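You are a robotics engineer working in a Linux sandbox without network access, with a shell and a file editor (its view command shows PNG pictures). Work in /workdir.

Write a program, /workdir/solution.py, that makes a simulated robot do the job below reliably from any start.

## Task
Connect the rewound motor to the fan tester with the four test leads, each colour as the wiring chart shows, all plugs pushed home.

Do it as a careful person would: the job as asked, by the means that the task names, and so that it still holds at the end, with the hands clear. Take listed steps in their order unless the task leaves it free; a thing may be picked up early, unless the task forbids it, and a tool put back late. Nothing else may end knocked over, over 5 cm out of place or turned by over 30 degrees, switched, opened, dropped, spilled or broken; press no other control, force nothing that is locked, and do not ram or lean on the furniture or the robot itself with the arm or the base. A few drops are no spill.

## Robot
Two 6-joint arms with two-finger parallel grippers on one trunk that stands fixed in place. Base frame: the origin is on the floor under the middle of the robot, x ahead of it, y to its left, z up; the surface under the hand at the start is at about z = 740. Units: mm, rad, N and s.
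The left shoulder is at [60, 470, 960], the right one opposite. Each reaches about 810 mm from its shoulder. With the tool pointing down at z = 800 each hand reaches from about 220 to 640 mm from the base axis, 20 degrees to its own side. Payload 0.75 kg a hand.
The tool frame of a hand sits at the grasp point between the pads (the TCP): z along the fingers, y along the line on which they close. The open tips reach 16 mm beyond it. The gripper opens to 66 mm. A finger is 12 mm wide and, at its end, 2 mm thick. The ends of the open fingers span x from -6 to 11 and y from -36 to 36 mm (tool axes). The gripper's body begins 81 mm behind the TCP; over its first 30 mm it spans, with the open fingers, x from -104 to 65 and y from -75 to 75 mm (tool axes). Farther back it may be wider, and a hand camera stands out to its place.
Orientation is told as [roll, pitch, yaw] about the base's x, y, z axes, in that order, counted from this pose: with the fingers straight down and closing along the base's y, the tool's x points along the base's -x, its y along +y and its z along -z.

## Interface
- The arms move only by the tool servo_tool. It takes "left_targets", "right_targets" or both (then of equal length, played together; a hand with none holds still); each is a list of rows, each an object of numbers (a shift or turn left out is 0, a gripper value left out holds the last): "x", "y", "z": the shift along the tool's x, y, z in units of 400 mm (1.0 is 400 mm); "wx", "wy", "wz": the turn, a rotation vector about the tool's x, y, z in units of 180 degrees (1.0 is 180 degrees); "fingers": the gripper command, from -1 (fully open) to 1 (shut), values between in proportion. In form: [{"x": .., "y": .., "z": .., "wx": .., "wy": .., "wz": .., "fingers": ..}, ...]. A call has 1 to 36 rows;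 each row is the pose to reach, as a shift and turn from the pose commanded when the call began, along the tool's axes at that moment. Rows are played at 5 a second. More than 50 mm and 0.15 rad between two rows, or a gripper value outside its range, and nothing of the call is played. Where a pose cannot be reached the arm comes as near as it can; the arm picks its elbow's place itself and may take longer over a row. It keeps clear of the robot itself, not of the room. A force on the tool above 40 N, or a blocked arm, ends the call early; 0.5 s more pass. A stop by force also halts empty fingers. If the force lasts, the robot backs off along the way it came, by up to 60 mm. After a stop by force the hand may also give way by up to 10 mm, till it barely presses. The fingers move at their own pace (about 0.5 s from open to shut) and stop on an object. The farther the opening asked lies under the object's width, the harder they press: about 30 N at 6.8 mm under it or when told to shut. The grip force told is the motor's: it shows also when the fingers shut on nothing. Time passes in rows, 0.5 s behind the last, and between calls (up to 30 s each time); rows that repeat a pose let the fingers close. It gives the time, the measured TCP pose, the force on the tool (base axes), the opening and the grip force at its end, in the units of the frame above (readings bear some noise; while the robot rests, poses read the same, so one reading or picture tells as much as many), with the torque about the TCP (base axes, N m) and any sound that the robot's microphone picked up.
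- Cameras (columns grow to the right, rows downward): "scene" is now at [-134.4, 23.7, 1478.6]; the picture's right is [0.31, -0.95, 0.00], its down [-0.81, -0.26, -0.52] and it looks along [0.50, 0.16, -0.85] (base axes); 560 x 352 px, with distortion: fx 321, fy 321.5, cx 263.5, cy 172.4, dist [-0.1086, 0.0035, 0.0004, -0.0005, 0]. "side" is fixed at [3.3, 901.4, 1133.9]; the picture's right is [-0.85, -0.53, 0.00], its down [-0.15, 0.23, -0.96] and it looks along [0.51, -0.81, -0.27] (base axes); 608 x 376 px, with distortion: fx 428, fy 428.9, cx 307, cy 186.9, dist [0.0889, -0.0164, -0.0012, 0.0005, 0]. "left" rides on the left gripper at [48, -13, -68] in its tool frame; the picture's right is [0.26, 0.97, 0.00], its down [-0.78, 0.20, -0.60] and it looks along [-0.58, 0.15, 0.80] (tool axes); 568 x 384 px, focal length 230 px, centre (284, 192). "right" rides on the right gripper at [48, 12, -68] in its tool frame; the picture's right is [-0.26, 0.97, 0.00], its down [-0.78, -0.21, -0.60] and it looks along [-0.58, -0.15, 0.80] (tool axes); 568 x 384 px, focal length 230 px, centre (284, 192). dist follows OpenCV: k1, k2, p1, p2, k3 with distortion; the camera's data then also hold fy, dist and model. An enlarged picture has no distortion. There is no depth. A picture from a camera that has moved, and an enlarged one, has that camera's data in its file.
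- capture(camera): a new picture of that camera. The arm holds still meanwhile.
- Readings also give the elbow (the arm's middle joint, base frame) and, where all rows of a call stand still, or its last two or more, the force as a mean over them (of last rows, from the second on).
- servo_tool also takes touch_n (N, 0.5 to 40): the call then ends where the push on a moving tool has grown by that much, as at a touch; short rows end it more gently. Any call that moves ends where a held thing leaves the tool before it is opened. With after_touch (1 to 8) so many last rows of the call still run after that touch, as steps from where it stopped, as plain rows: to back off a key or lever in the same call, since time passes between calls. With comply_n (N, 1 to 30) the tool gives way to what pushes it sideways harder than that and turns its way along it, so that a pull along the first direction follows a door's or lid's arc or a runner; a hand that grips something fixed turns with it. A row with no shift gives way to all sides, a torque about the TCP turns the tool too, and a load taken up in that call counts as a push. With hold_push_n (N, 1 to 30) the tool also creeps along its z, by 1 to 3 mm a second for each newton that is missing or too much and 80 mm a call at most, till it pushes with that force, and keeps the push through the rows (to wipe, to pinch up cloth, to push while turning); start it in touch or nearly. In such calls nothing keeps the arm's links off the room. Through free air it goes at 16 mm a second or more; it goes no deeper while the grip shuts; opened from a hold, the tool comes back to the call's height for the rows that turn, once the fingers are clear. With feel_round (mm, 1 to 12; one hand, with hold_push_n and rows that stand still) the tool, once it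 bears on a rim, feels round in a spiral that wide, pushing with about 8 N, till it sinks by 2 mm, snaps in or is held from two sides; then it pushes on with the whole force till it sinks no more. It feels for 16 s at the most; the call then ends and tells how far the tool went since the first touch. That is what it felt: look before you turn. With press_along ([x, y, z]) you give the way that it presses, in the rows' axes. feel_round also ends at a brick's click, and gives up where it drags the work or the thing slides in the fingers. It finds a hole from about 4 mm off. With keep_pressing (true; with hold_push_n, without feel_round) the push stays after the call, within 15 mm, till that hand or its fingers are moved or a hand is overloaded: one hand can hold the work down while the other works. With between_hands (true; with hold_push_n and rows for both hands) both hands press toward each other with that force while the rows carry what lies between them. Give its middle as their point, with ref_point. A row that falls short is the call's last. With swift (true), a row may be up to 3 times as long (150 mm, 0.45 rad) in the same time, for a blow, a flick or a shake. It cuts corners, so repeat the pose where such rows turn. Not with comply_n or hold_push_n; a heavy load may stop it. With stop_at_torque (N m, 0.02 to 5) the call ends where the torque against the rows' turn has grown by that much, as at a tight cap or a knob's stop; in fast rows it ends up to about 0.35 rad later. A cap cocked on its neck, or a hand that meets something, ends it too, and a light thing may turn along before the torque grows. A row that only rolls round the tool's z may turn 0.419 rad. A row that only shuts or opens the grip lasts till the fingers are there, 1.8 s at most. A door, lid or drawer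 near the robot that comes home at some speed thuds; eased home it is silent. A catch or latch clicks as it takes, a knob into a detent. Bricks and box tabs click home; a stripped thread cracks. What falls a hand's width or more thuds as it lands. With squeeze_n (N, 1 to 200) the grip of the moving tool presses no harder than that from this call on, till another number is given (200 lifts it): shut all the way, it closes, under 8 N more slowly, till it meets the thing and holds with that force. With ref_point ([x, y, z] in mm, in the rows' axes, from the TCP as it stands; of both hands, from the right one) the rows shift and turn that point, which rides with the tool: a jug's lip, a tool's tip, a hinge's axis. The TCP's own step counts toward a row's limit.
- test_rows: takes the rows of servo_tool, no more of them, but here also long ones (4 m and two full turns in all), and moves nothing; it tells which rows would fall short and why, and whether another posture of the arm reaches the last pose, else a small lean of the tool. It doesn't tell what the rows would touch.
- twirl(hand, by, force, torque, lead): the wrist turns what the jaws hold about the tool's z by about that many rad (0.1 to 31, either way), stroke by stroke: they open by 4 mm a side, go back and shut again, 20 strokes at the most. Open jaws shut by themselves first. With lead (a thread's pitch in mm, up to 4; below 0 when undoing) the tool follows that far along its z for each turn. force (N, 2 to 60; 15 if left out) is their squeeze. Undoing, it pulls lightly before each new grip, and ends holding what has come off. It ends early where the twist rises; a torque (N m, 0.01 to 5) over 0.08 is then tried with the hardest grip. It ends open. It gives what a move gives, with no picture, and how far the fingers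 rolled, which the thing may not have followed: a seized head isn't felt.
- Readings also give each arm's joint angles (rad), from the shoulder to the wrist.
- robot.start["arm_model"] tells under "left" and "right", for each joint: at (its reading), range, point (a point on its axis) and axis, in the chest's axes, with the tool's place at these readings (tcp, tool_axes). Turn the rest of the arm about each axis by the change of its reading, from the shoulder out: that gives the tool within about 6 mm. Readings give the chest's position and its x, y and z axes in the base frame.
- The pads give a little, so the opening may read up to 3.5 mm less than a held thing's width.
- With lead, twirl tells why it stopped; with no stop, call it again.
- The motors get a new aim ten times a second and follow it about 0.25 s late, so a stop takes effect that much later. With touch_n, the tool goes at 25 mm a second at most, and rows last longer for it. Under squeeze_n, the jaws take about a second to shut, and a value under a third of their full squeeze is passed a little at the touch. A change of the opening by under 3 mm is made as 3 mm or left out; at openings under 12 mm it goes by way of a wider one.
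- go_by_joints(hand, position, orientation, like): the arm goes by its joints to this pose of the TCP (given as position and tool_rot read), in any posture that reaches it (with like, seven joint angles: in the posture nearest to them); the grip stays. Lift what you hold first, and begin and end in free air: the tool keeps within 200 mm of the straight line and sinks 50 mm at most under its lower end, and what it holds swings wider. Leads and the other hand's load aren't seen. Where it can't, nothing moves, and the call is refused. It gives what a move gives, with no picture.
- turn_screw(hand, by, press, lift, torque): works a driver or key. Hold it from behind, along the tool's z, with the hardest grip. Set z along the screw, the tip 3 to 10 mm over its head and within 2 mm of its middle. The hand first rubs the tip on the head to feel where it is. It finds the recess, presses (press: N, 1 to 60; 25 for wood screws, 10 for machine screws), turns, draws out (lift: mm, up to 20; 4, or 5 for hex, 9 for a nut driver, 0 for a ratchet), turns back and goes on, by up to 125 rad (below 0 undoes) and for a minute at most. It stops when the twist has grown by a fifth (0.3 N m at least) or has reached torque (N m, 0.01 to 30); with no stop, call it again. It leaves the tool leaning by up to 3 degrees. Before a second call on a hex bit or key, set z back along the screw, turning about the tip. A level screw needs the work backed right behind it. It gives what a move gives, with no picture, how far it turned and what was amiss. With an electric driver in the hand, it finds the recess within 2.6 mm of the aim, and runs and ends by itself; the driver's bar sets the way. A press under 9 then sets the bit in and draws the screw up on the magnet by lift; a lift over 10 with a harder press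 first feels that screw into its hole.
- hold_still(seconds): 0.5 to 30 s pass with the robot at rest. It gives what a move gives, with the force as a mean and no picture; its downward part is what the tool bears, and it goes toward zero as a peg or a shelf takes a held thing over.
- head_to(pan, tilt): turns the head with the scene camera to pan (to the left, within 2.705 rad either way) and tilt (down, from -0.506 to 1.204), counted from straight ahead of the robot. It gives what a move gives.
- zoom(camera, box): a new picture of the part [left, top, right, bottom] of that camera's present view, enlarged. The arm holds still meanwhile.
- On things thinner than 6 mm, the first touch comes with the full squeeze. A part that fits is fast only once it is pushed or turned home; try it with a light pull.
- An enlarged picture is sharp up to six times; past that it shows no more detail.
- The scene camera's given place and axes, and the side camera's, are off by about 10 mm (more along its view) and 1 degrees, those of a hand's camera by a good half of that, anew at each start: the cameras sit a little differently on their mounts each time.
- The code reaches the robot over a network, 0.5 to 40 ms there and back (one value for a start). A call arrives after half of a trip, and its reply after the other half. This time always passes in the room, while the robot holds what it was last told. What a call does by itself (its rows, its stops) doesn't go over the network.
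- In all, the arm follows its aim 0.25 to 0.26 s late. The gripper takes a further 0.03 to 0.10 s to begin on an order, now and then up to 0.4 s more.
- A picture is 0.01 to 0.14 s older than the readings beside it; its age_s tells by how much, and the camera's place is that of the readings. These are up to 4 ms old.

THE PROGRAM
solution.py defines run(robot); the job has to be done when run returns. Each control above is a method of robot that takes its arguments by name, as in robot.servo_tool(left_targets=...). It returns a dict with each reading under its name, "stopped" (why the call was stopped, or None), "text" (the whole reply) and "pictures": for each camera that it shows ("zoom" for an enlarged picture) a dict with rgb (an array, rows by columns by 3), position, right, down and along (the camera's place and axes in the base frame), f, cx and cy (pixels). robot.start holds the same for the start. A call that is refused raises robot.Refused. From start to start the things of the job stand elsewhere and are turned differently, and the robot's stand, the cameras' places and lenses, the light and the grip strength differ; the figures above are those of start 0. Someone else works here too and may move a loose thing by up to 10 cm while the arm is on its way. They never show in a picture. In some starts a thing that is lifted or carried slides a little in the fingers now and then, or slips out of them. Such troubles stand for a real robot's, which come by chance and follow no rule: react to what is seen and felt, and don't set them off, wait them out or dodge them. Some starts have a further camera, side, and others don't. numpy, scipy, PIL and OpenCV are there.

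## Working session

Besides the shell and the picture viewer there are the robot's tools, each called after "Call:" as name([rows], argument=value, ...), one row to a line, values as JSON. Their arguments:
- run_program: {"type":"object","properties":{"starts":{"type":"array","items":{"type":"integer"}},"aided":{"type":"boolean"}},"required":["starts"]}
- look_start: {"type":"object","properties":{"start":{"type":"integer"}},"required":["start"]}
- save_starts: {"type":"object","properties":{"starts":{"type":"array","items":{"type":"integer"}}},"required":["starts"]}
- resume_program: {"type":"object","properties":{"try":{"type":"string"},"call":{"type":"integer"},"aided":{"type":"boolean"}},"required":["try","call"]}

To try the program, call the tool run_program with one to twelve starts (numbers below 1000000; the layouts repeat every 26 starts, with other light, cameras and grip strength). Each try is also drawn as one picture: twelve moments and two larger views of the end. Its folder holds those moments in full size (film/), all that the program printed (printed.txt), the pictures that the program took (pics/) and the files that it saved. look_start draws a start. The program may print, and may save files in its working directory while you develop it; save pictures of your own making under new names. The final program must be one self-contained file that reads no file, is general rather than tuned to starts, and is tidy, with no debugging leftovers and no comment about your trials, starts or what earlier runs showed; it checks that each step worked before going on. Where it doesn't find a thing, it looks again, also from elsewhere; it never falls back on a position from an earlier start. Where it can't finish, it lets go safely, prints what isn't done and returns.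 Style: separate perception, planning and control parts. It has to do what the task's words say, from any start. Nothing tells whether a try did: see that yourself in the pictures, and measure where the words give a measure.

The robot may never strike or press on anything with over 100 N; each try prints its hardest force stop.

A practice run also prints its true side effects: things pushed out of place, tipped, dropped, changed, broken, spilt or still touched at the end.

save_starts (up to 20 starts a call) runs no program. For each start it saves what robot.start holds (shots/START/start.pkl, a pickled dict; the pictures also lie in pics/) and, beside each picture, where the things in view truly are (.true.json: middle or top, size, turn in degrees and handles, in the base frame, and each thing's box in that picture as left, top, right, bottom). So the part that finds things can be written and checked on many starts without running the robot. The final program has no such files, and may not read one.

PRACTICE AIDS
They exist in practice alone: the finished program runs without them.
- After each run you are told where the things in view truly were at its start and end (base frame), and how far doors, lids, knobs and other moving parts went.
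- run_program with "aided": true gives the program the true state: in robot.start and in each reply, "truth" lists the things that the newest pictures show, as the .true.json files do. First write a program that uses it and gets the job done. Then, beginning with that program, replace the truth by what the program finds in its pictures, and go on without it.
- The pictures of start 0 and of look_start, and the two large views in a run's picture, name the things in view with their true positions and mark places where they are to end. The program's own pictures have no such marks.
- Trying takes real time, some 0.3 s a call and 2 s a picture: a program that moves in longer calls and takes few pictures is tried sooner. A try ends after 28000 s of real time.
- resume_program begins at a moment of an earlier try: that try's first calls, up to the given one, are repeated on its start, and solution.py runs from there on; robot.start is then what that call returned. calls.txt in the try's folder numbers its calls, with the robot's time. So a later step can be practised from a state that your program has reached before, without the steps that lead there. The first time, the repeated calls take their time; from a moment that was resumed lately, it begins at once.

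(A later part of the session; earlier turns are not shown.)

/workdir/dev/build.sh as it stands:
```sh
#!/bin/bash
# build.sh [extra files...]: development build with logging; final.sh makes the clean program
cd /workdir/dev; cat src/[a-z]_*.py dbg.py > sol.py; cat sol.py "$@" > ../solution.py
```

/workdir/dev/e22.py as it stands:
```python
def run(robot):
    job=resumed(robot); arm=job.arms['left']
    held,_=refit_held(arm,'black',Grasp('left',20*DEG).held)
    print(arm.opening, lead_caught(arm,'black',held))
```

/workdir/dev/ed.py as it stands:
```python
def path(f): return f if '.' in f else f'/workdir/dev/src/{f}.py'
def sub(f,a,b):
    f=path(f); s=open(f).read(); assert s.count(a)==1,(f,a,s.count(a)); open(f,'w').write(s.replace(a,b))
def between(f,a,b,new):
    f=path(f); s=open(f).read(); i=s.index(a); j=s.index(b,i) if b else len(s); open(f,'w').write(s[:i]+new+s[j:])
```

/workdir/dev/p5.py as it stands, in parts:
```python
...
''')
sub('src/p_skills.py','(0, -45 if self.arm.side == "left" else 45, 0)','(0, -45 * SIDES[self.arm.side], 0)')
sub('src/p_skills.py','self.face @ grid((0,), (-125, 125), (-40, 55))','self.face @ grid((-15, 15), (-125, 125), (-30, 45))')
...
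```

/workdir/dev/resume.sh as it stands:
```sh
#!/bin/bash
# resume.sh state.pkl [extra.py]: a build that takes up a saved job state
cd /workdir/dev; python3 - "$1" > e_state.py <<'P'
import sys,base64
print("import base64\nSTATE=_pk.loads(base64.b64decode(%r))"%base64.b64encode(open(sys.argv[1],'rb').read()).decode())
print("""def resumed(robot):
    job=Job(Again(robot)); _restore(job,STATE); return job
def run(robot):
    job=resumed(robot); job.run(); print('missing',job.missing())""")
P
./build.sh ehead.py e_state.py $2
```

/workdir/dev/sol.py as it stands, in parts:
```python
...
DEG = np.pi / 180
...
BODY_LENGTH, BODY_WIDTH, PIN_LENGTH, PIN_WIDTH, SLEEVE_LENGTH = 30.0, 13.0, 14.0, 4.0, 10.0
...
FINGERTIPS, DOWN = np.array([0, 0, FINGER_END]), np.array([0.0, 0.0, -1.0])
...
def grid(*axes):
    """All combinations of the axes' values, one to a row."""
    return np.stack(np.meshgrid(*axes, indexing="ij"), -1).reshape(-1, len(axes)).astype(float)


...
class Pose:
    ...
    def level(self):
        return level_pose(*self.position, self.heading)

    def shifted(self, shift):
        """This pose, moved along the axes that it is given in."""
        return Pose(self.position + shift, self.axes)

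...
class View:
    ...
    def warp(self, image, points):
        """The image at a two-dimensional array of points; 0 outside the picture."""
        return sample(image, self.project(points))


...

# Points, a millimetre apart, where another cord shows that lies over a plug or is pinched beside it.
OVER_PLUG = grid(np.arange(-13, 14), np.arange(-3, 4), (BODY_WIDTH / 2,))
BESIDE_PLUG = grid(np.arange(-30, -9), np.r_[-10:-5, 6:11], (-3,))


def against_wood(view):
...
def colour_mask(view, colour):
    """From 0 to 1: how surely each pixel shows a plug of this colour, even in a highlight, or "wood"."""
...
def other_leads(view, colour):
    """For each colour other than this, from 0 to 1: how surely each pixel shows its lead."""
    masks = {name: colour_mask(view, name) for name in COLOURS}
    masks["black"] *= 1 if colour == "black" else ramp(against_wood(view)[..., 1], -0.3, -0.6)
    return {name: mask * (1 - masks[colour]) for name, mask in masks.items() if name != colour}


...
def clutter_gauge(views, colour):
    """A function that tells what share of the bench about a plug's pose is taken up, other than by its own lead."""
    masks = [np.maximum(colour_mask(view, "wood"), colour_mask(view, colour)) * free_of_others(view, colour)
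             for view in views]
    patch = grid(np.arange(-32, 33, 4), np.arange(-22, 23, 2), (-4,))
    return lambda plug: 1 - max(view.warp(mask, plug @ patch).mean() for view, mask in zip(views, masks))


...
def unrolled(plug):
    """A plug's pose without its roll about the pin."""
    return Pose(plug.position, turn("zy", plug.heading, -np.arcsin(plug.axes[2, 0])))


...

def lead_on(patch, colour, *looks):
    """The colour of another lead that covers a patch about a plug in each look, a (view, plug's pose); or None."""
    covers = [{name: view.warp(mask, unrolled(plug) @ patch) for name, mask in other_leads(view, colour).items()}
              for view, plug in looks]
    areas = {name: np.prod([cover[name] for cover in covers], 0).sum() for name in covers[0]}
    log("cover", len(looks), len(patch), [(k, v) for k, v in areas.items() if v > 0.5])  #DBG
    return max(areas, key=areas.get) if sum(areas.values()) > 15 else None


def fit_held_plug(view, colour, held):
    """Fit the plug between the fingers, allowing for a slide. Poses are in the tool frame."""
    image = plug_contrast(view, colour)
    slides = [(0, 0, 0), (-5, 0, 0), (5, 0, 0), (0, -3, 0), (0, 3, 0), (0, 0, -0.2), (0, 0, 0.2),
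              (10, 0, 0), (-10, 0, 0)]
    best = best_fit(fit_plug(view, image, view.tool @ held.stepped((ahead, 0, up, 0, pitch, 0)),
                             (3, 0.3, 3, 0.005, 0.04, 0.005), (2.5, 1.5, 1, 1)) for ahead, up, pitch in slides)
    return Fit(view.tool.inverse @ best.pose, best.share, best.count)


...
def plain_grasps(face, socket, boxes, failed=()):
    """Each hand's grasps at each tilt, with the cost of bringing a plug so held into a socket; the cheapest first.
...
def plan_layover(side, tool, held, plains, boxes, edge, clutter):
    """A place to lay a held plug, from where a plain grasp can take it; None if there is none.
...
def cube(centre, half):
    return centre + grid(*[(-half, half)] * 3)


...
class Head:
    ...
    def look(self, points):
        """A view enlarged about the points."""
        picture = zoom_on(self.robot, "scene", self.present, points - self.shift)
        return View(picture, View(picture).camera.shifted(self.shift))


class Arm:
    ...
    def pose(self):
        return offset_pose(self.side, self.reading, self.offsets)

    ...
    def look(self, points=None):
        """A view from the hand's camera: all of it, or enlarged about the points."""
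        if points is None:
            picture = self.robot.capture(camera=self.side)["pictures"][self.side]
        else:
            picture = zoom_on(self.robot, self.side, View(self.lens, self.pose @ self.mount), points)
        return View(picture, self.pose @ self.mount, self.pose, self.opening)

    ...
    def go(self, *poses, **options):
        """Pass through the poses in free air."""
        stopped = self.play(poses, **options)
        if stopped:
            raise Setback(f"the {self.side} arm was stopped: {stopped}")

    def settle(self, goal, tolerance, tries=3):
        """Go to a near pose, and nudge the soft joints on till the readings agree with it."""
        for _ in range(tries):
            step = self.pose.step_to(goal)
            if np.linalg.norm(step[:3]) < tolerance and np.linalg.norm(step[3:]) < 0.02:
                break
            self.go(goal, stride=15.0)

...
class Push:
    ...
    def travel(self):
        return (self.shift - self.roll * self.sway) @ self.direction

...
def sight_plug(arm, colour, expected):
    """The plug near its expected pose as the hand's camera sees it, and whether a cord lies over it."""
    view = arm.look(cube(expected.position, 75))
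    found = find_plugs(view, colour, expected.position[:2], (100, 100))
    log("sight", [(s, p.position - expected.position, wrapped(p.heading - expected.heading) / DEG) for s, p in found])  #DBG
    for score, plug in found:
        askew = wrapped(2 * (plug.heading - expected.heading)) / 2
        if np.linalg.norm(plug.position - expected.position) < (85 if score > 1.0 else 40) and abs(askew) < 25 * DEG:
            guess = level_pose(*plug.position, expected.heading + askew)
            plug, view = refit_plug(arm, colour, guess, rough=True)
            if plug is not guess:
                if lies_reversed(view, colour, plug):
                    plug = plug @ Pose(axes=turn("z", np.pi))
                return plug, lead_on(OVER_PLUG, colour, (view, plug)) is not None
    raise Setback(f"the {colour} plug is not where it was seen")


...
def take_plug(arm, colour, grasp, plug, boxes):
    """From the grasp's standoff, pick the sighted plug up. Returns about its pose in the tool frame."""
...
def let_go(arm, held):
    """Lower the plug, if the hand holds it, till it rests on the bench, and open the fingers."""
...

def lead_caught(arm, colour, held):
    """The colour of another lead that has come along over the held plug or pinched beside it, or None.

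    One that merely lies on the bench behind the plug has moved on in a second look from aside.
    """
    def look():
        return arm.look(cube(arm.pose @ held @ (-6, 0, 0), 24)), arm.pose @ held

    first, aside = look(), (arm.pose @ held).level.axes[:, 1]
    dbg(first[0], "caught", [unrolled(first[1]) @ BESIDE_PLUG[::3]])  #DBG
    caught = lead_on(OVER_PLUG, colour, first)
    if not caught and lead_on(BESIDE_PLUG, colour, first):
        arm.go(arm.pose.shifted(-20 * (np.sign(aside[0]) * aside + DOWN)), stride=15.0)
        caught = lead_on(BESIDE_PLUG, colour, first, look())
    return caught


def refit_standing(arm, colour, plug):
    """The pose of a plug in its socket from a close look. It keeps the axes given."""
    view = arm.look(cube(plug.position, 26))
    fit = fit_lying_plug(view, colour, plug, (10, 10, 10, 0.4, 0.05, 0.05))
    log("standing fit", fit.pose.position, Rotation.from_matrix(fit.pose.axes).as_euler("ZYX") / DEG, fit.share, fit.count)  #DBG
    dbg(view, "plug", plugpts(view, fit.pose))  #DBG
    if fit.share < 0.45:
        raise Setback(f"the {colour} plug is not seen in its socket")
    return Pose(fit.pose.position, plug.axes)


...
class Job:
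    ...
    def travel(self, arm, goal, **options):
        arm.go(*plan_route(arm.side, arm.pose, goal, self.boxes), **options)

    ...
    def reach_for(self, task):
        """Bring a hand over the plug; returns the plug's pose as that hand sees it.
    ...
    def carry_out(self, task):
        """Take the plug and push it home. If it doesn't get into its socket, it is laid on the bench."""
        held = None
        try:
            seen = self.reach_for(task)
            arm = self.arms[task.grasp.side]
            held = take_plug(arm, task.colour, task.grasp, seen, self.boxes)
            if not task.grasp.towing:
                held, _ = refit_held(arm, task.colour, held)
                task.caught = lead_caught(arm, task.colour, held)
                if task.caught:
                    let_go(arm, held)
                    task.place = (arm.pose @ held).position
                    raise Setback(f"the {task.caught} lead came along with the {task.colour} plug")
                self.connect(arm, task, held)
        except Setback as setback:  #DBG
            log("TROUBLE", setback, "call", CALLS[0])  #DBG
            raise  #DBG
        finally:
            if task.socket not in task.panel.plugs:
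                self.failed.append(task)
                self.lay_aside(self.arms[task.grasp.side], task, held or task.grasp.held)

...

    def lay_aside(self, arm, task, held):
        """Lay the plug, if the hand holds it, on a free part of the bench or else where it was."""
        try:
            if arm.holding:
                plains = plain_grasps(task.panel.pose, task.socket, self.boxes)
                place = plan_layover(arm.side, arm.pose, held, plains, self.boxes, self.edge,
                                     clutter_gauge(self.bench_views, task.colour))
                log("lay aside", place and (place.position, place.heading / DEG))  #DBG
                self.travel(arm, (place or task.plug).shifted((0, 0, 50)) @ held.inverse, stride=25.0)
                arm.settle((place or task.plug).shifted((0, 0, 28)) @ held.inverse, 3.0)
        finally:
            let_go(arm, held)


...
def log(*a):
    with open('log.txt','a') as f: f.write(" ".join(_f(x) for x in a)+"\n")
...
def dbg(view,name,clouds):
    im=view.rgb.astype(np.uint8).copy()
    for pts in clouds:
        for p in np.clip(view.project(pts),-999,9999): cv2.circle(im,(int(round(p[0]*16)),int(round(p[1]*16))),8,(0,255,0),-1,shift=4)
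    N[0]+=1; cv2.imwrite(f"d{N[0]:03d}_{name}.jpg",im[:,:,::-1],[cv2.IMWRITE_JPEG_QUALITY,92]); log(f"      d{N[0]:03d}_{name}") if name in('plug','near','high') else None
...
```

View /workdir/dev/v/a.jpg

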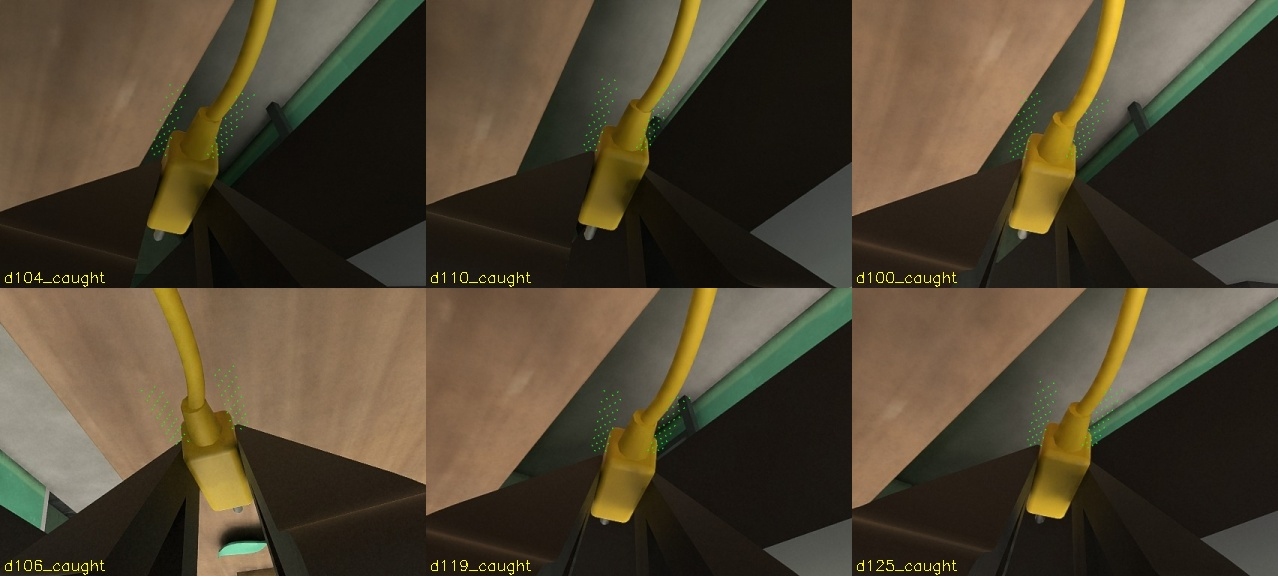

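```bash
cd /workdir/dev; python3 - <<'P'
from ed import *
sub('c_plug','''
# Points, a millimetre apart, where another cord shows that lies over a plug or is pinched beside it.
OVER_PLUG = grid(np.arange(-13, 14), np.arange(-3, 4), (BODY_WIDTH / 2,))
BESIDE_PLUG = grid(np.arange(-30, -9), np.r_[-10:-5, 6:11], (-3,))
''','')
between('c_plug','def lead_on(','def fit_held_plug(','''def leading_colour(covers):
    """The colour that covers most of a patch, given at points a millimetre apart; None if too little is covered."""
    areas = {name: cover.sum() for name, cover in covers.items()}
    log("cover", len(next(iter(covers.values()))), [(k, v) for k, v in areas.items() if v > 0.5])  #DBG
    return max(areas, key=areas.get) if sum(areas.values()) > 15 else None


def lead_across(view, colour, plug):
    """The colour of another lead that lies across a fitted plug's body, or None."""
    top = unrolled(plug) @ grid(np.arange(-13, 14), np.arange(-3, 4), (BODY_WIDTH / 2,))
    return leading_colour({name: view.warp(mask, top) for name, mask in other_leads(view, colour).items()})


def lead_beside(views, colour, held):
    """The colour of another lead that all views show along a held plug's flank, with wood beyond it; or None."""
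    strips, covers = grid(np.arange(-30, -9), np.r_[-10:-5, 6:11], (-3,)), {}
    for view in views:
        beyond = view.warp(colour_mask(view, "wood"), view.tool @ held @ (strips + np.sign(strips) * (0, 7, 0)))
        for name, mask in other_leads(view, colour).items():
            covers[name] = covers.get(name, 1) * view.warp(mask, view.tool @ held @ strips) * beyond
        dbg(view, "caught", [view.tool @ held @ strips[::3]])  #DBG
    return leading_colour(covers)


''')
sub('p_skills','lead_on(OVER_PLUG, colour, (view, plug)) is not None','lead_across(view, colour, plug) is not None')
between('p_skills','def lead_caught(','def refit_standing(','''def lead_caught(arm, colour, held, free_x):
    """The colour of another lead that has come along over the held plug or pinched beside it, or None.

    One that merely lies on the bench behind the plug has moved on after a step aside, toward this x.
    """
    plug = arm.pose @ held
    first, aside = arm.look(cube(plug @ (-6, 0, 0), 24)), plug.level.axes[:, 1]
    caught = lead_across(first, colour, plug)
    if not caught and lead_beside([first], colour, held):
        arm.go(arm.pose.shifted(20 * (np.sign(aside[0] * (free_x - plug.position[0])) * aside - DOWN)), stride=15.0)
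        log("second look")  #DBG
        caught = lead_beside([first, arm.look(cube(arm.pose @ held @ (-6, 0, 0), 24))], colour, held)
    return caught


''')
sub('t_job','''            seen = self.reach_for(task)
            arm = self.arms[task.grasp.side]
            held = take_plug(arm, task.colour, task.grasp, seen, self.boxes)
''','''            task.plug = self.reach_for(task)
            arm = self.arms[task.grasp.side]
            held = take_plug(arm, task.colour, task.grasp, task.plug, self.boxes)
''')
sub('t_job','''lead_caught(arm, task.colour, held)
                if task.caught:
                    let_go(arm, held)
                    task.place = (arm.pose @ held).position
''','''lead_caught(arm, task.colour, held, self.edge + 100)
                if task.caught:
''')
between('t_job','    def lay_aside(','def run(robot)','''    def layover(self, arm, task, held):
        """Where to lay a held plug: on a free part of the bench, or else where it was, but off the edge.

        With another lead caught on it, it is not carried anywhere else.
        """
        plains = plain_grasps(task.panel.pose, task.socket, self.boxes)
        place = not task.caught and plan_layover(arm.side, arm.pose, held, plains, self.boxes, self.edge,
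                                                 clutter_gauge(self.bench_views, task.colour))
        return place or task.plug.level.shifted((max(self.edge + 40 - task.plug.position[0], 0), 0, 0))

    def lay_aside(self, arm, task, held):
        """Lay the plug down, if the hand holds it."""
        try:
            if arm.holding:
                place = self.layover(arm, task, held)
                log("lay aside", place and (place.position, place.heading / DEG))  #DBG
                self.travel(arm, place.shifted((0, 0, 50)) @ held.inverse, stride=25.0)
                arm.settle(place.shifted((0, 0, 28)) @ held.inverse, 3.0)
        finally:
            let_go(arm, held)


''')
P
sed -i "s/lead_caught(arm,'black',held)/lead_caught(arm,'black',held,330)/" e22.py; ./resume.sh ../runs/063_start2614/state_111.pkl e22.py; ls ../runs/067_start5216/state* ../runs/067_start5214/state*; python3 summ.py 067_start5214 | cut -c1-150
```

```text
../runs/067_start5214/state_106.pkl
../runs/067_start5214/state_144.pkl
../runs/067_start5214/state_207.pkl
../runs/067_start5214/state_263.pkl
../runs/067_start5214/state_322.pkl
../runs/067_start5214/state_396.pkl
../runs/067_start5214/state_461.pkl
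../runs/067_start5214/state_514.pkl
../runs/067_start5216/state_112.pkl
../runs/067_start5216/state_148.pkl
../runs/067_start5216/state_203.pkl
../runs/067_start5216/state_257.pkl
../runs/067_start5216/state_307.pkl
../runs/067_start5216/state_362.pkl
../runs/067_start5216/state_427.pkl
../runs/067_start5216/state_465.pkl
../runs/067_start5216/state_502.pkl
../runs/067_start5216/state_556.pkl
../runs/067_start5216/state_612.pkl
../runs/067_start5216/state_668.pkl
../runs/067_start5216/state_724.pkl
../runs/067_start5216/state_780.pkl
../runs/067_start5216/state_836.pkl
== 067_start5214
  blu/m l t20 r-10 s0 @55 a(-1 -1 0) sw12 w12 i5/12 z-0 p1 e2(0.1 0.2)>(8.4 -0.1 -0.5) SNAP F3 n6 d6
  bla/m l t20 r0 s0 @110 a(0 -1 1) sw14 w13 <<Setback: the red lead came along with the black plug.>>
  red/t r t25 r10 s0 @148 a(-2 1 1) sw12 w12 i5/12 z-0 p5 e3(-0.5 -0.2)>(7.2 0.3 0.1) SNAP F6 n13 d8
  red/m l t20 r0 s0 @211 a(0 -0 0) sw13 w12 i10/12 z0 p0 e2(0.4 0.4)>(7.1 0.1 -0.4) SNAP F4 n10 d7
  bla/m l t25 r0 s0 @267 a(-2 -2 1) sw12 w12 i5/12 z-0 p5 e1(0.1 0.3)>(7.6 0.2 -0.6) SNAP F6 n12 d7
  bla/t l t30 r15 s0 @326
  bla/t r t30 r0 s0 @330 a(-0 -0 0) sw13 w12 i10/7 z1 p11 e3(0.5 0.1)>(5.7 0.7 -0.1) SNAP F7 n17 d7
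  blu/t r t30 r0 s0 @400 a(-0 0 1) sw12 w12 i5/12 z0 p10 e3(0.2 0.2)>(6.3 0.7 0.5) SNAP F7 n15 d7
  yel/m l t30 r5 s0 @465 a(-1 -1 2) sw12 w12 i5/12 z-1 p10 e2(0.4 0.0)>(7.2 -0.2 0.0) SNAP F4 n8 d5
  yel/t r t25 r-5 s0 @518 a(0 0 -1) sw12 w12 i0/12 z0 p5 e6(0.0 0.8)>(7.4 0.1 0.1) SNAP F4 n5 d4 <<All eight plugs are home, as the wiring chart shows
```

Call:
resume_program(try="063_start2614", call=138)

```text
start 2614: the program ran to its end; ended at 260 s after 7 calls; force stops 0; side effects: tl black lead a is still touched; tl red lead is still touched; picture: runs/068_start2614/film.png
truly, at the start (base frame, mm): yellow test lead middle [271.0, 167.0, 743.0]; yellow test plug middle [279.0, 438.0, 746.0], turned -27.0 degrees; yellow test plug middle [262.0, -105.0, 746.0], turned -34.0 degrees; black test lead middle [367.0, 40.0, 744.0]; black test plug middle [354.0, 296.0, 746.0], turned -30.0 degrees; black test plug middle [352.0, -211.0, 746.0], turned 175.0 degrees; red test lead middle [381.0, 137.0, 742.0]; red test plug middle [364.0, 408.0, 746.0], turned -119.0 degrees; red test plug middle [401.0, -131.0, 746.0], turned 46.0 degrees; blue test lead middle [364.0, 52.0, 744.0]; blue test plug middle [420.0, 306.0, 746.0], turned -83.0 degrees; blue test plug middle [316.0, -203.0, 746.0], turned -75.0 degrees; fan tester middle [571.0, -14.0, 815.0], turned -82.0 degrees; cabin fan rotor middle [337.0, -374.0, 754.0], turned -50.0 degrees; rewound motor middle [576.0, 239.0, 805.0], turned -88.0 degrees
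truly, at the end (base frame, mm): yellow test lead middle [271.0, 167.0, 743.0]; yellow test plug middle [279.0, 438.0, 746.0], turned -27.0 degrees; yellow test plug middle [262.0, -105.0, 746.0], turned -34.0 degrees; black test lead middle [365.0, 30.0, 763.0]; black test plug middle [333.0, 269.0, 832.0], turned 48.0 degrees; black test plug middle [350.0, -218.0, 746.0], turned 164.0 degrees; red test lead middle [377.0, 126.0, 771.0]; red test plug middle [355.0, 356.0, 760.0], turned -122.0 degrees; red test plug middle [401.0, -131.0, 746.0], turned 39.0 degrees; blue test lead middle [348.0, 58.0, 764.0]; blue test plug middle [490.0, 213.0, 788.0], turned -93.0 degrees; blue test plug middle [319.0, -189.0, 746.0], turned -3.0 degrees; knurled thumb screw middle [338.0, -522.0, 757.0], turned -90.0 degrees; knurled thumb screw middle [292.0, -522.0, 757.0], turned -90.0 degrees; rewound motor middle [576.0, 239.0, 805.0], turned -88.0 degrees; cabin fan rotor middle [337.0, -374.0, 754.0], turned -50.0 degrees
12.2 red
```

```bash
cd /workdir; cat runs/068_start2614/log.txt; dev/resume.sh ../runs/067_start5216/state_427.pkl
```

```text
held [-1.4  0.3  1.9][ 0.   0.9 -0.1] abs [-1.4  0.3  1.9][ 0.   0.9 -0.1] 0.87 59
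cover 189 ()
cover 210 ((red 58.60))
second look
cover 210 ((red 56.88))
PRINT 12.20 red
```

```bash
cd /workdir; ls; ls runs | tail -8; cat dev/resume.sh dev/build.sh dev/final.sh; wc -l solution.py dev/src/*
```

```text
dev
pics
runs
shots
solution.py
start0
067_start5210
067_start5212
067_start5213
067_start5214
067_start5216
067_start5218
067_start5219
068_start2614
#!/bin/bash
# resume.sh state.pkl [extra.py]: a build that takes up a saved job state
cd /workdir/dev; python3 - "$1" > e_state.py <<'P'
import sys,base64
print("import base64\nSTATE=_pk.loads(base64.b64decode(%r))"%base64.b64encode(open(sys.argv[1],'rb').read()).decode())
print("""def resumed(robot):
    job=Job(Again(robot)); _restore(job,STATE); return job
def run(robot):
    job=resumed(robot); job.run(); print('missing',job.missing())""")
P
./build.sh ehead.py e_state.py $2
#!/bin/bash
# build.sh [extra files...]: development build with logging; final.sh makes the clean program
cd /workdir/dev; cat src/[a-z]_*.py dbg.py > sol.py; cat sol.py "$@" > ../solution.py
#!/bin/bash
cd /workdir/dev; cat src/[a-z]_*.py | grep -v '#DBG' > ../solution.py
  2288 solution.py
   139 dev/src/a_head.py
   209 dev/src/b_view.py
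   225 dev/src/c_plug.py
   181 dev/src/d_panel.py
    79 dev/src/e_chart.py
    80 dev/src/h_kin.py
   355 dev/src/i_plan.py
   219 dev/src/m_arm.py
   309 dev/src/p_skills.py
   387 dev/src/t_job.py
  4471 total
```

Call:
resume_program(try="067_start5216", call=427)

```text
start 5216: the program ran to its end; ended at 825 s after 132 calls; force stops 0; side effects: none; picture: runs/069_start5216/film.png
truly, at the start (base frame, mm): yellow test lead middle [248.0, 92.0, 743.0]; yellow test plug middle [252.0, 364.0, 746.0], turned -26.0 degrees; yellow test plug middle [245.0, -180.0, 746.0], turned -33.0 degrees; black test lead middle [407.0, 56.0, 743.0]; black test plug middle [342.0, 308.0, 746.0], turned 0.0 degrees; black test plug middle [479.0, -192.0, 747.0], turned -72.0 degrees; red test lead middle [462.0, 4.0, 743.0]; red test plug middle [452.0, 277.0, 746.0], turned -122.0 degrees; red test plug middle [474.0, -267.0, 746.0], turned 27.0 degrees; blue test lead middle [357.0, 50.0, 743.0]; blue test plug middle [419.0, 303.0, 746.0], turned 174.0 degrees; blue test plug middle [322.0, -206.0, 746.0], turned -13.0 degrees; fan tester middle [590.0, -26.0, 815.0], turned -94.0 degrees; rewound motor middle [578.0, 211.0, 805.0], turned -92.0 degrees; cabin fan rotor middle [337.0, -374.0, 754.0], turned -50.0 degrees
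truly, at the end (base frame, mm): yellow test lead middle [363.0, 59.0, 761.0]; yellow test plug middle [489.0, 145.0, 788.0], turned -90.0 degrees; yellow test plug middle [510.0, -44.0, 788.0], turned 81.0 degrees; black test lead middle [407.0, 152.0, 763.0]; black test plug middle [492.0, 237.0, 788.0], turned -89.0 degrees; black test plug middle [516.0, 48.0, 788.0], turned 87.0 degrees; red test lead middle [402.0, 87.0, 756.0]; red test plug middle [494.0, 283.0, 788.0], turned -89.0 degrees; red test plug middle [508.0, -90.0, 788.0], turned -95.0 degrees; blue test lead middle [375.0, 98.0, 760.0]; blue test plug middle [492.0, 191.0, 788.0], turned -90.0 degrees; blue test plug middle [513.0, 2.0, 788.0], turned 94.0 degrees; knurled thumb screw middle [338.0, -522.0, 757.0], turned -90.0 degrees; knurled thumb screw middle [292.0, -522.0, 757.0], turned -90.0 degrees; cabin fan rotor middle [337.0, -374.0, 754.0], turned -50.0 degrees; cabin fan rear guard middle [520.0, -460.0, 762.0], turned -78.0 degrees
missing []
```

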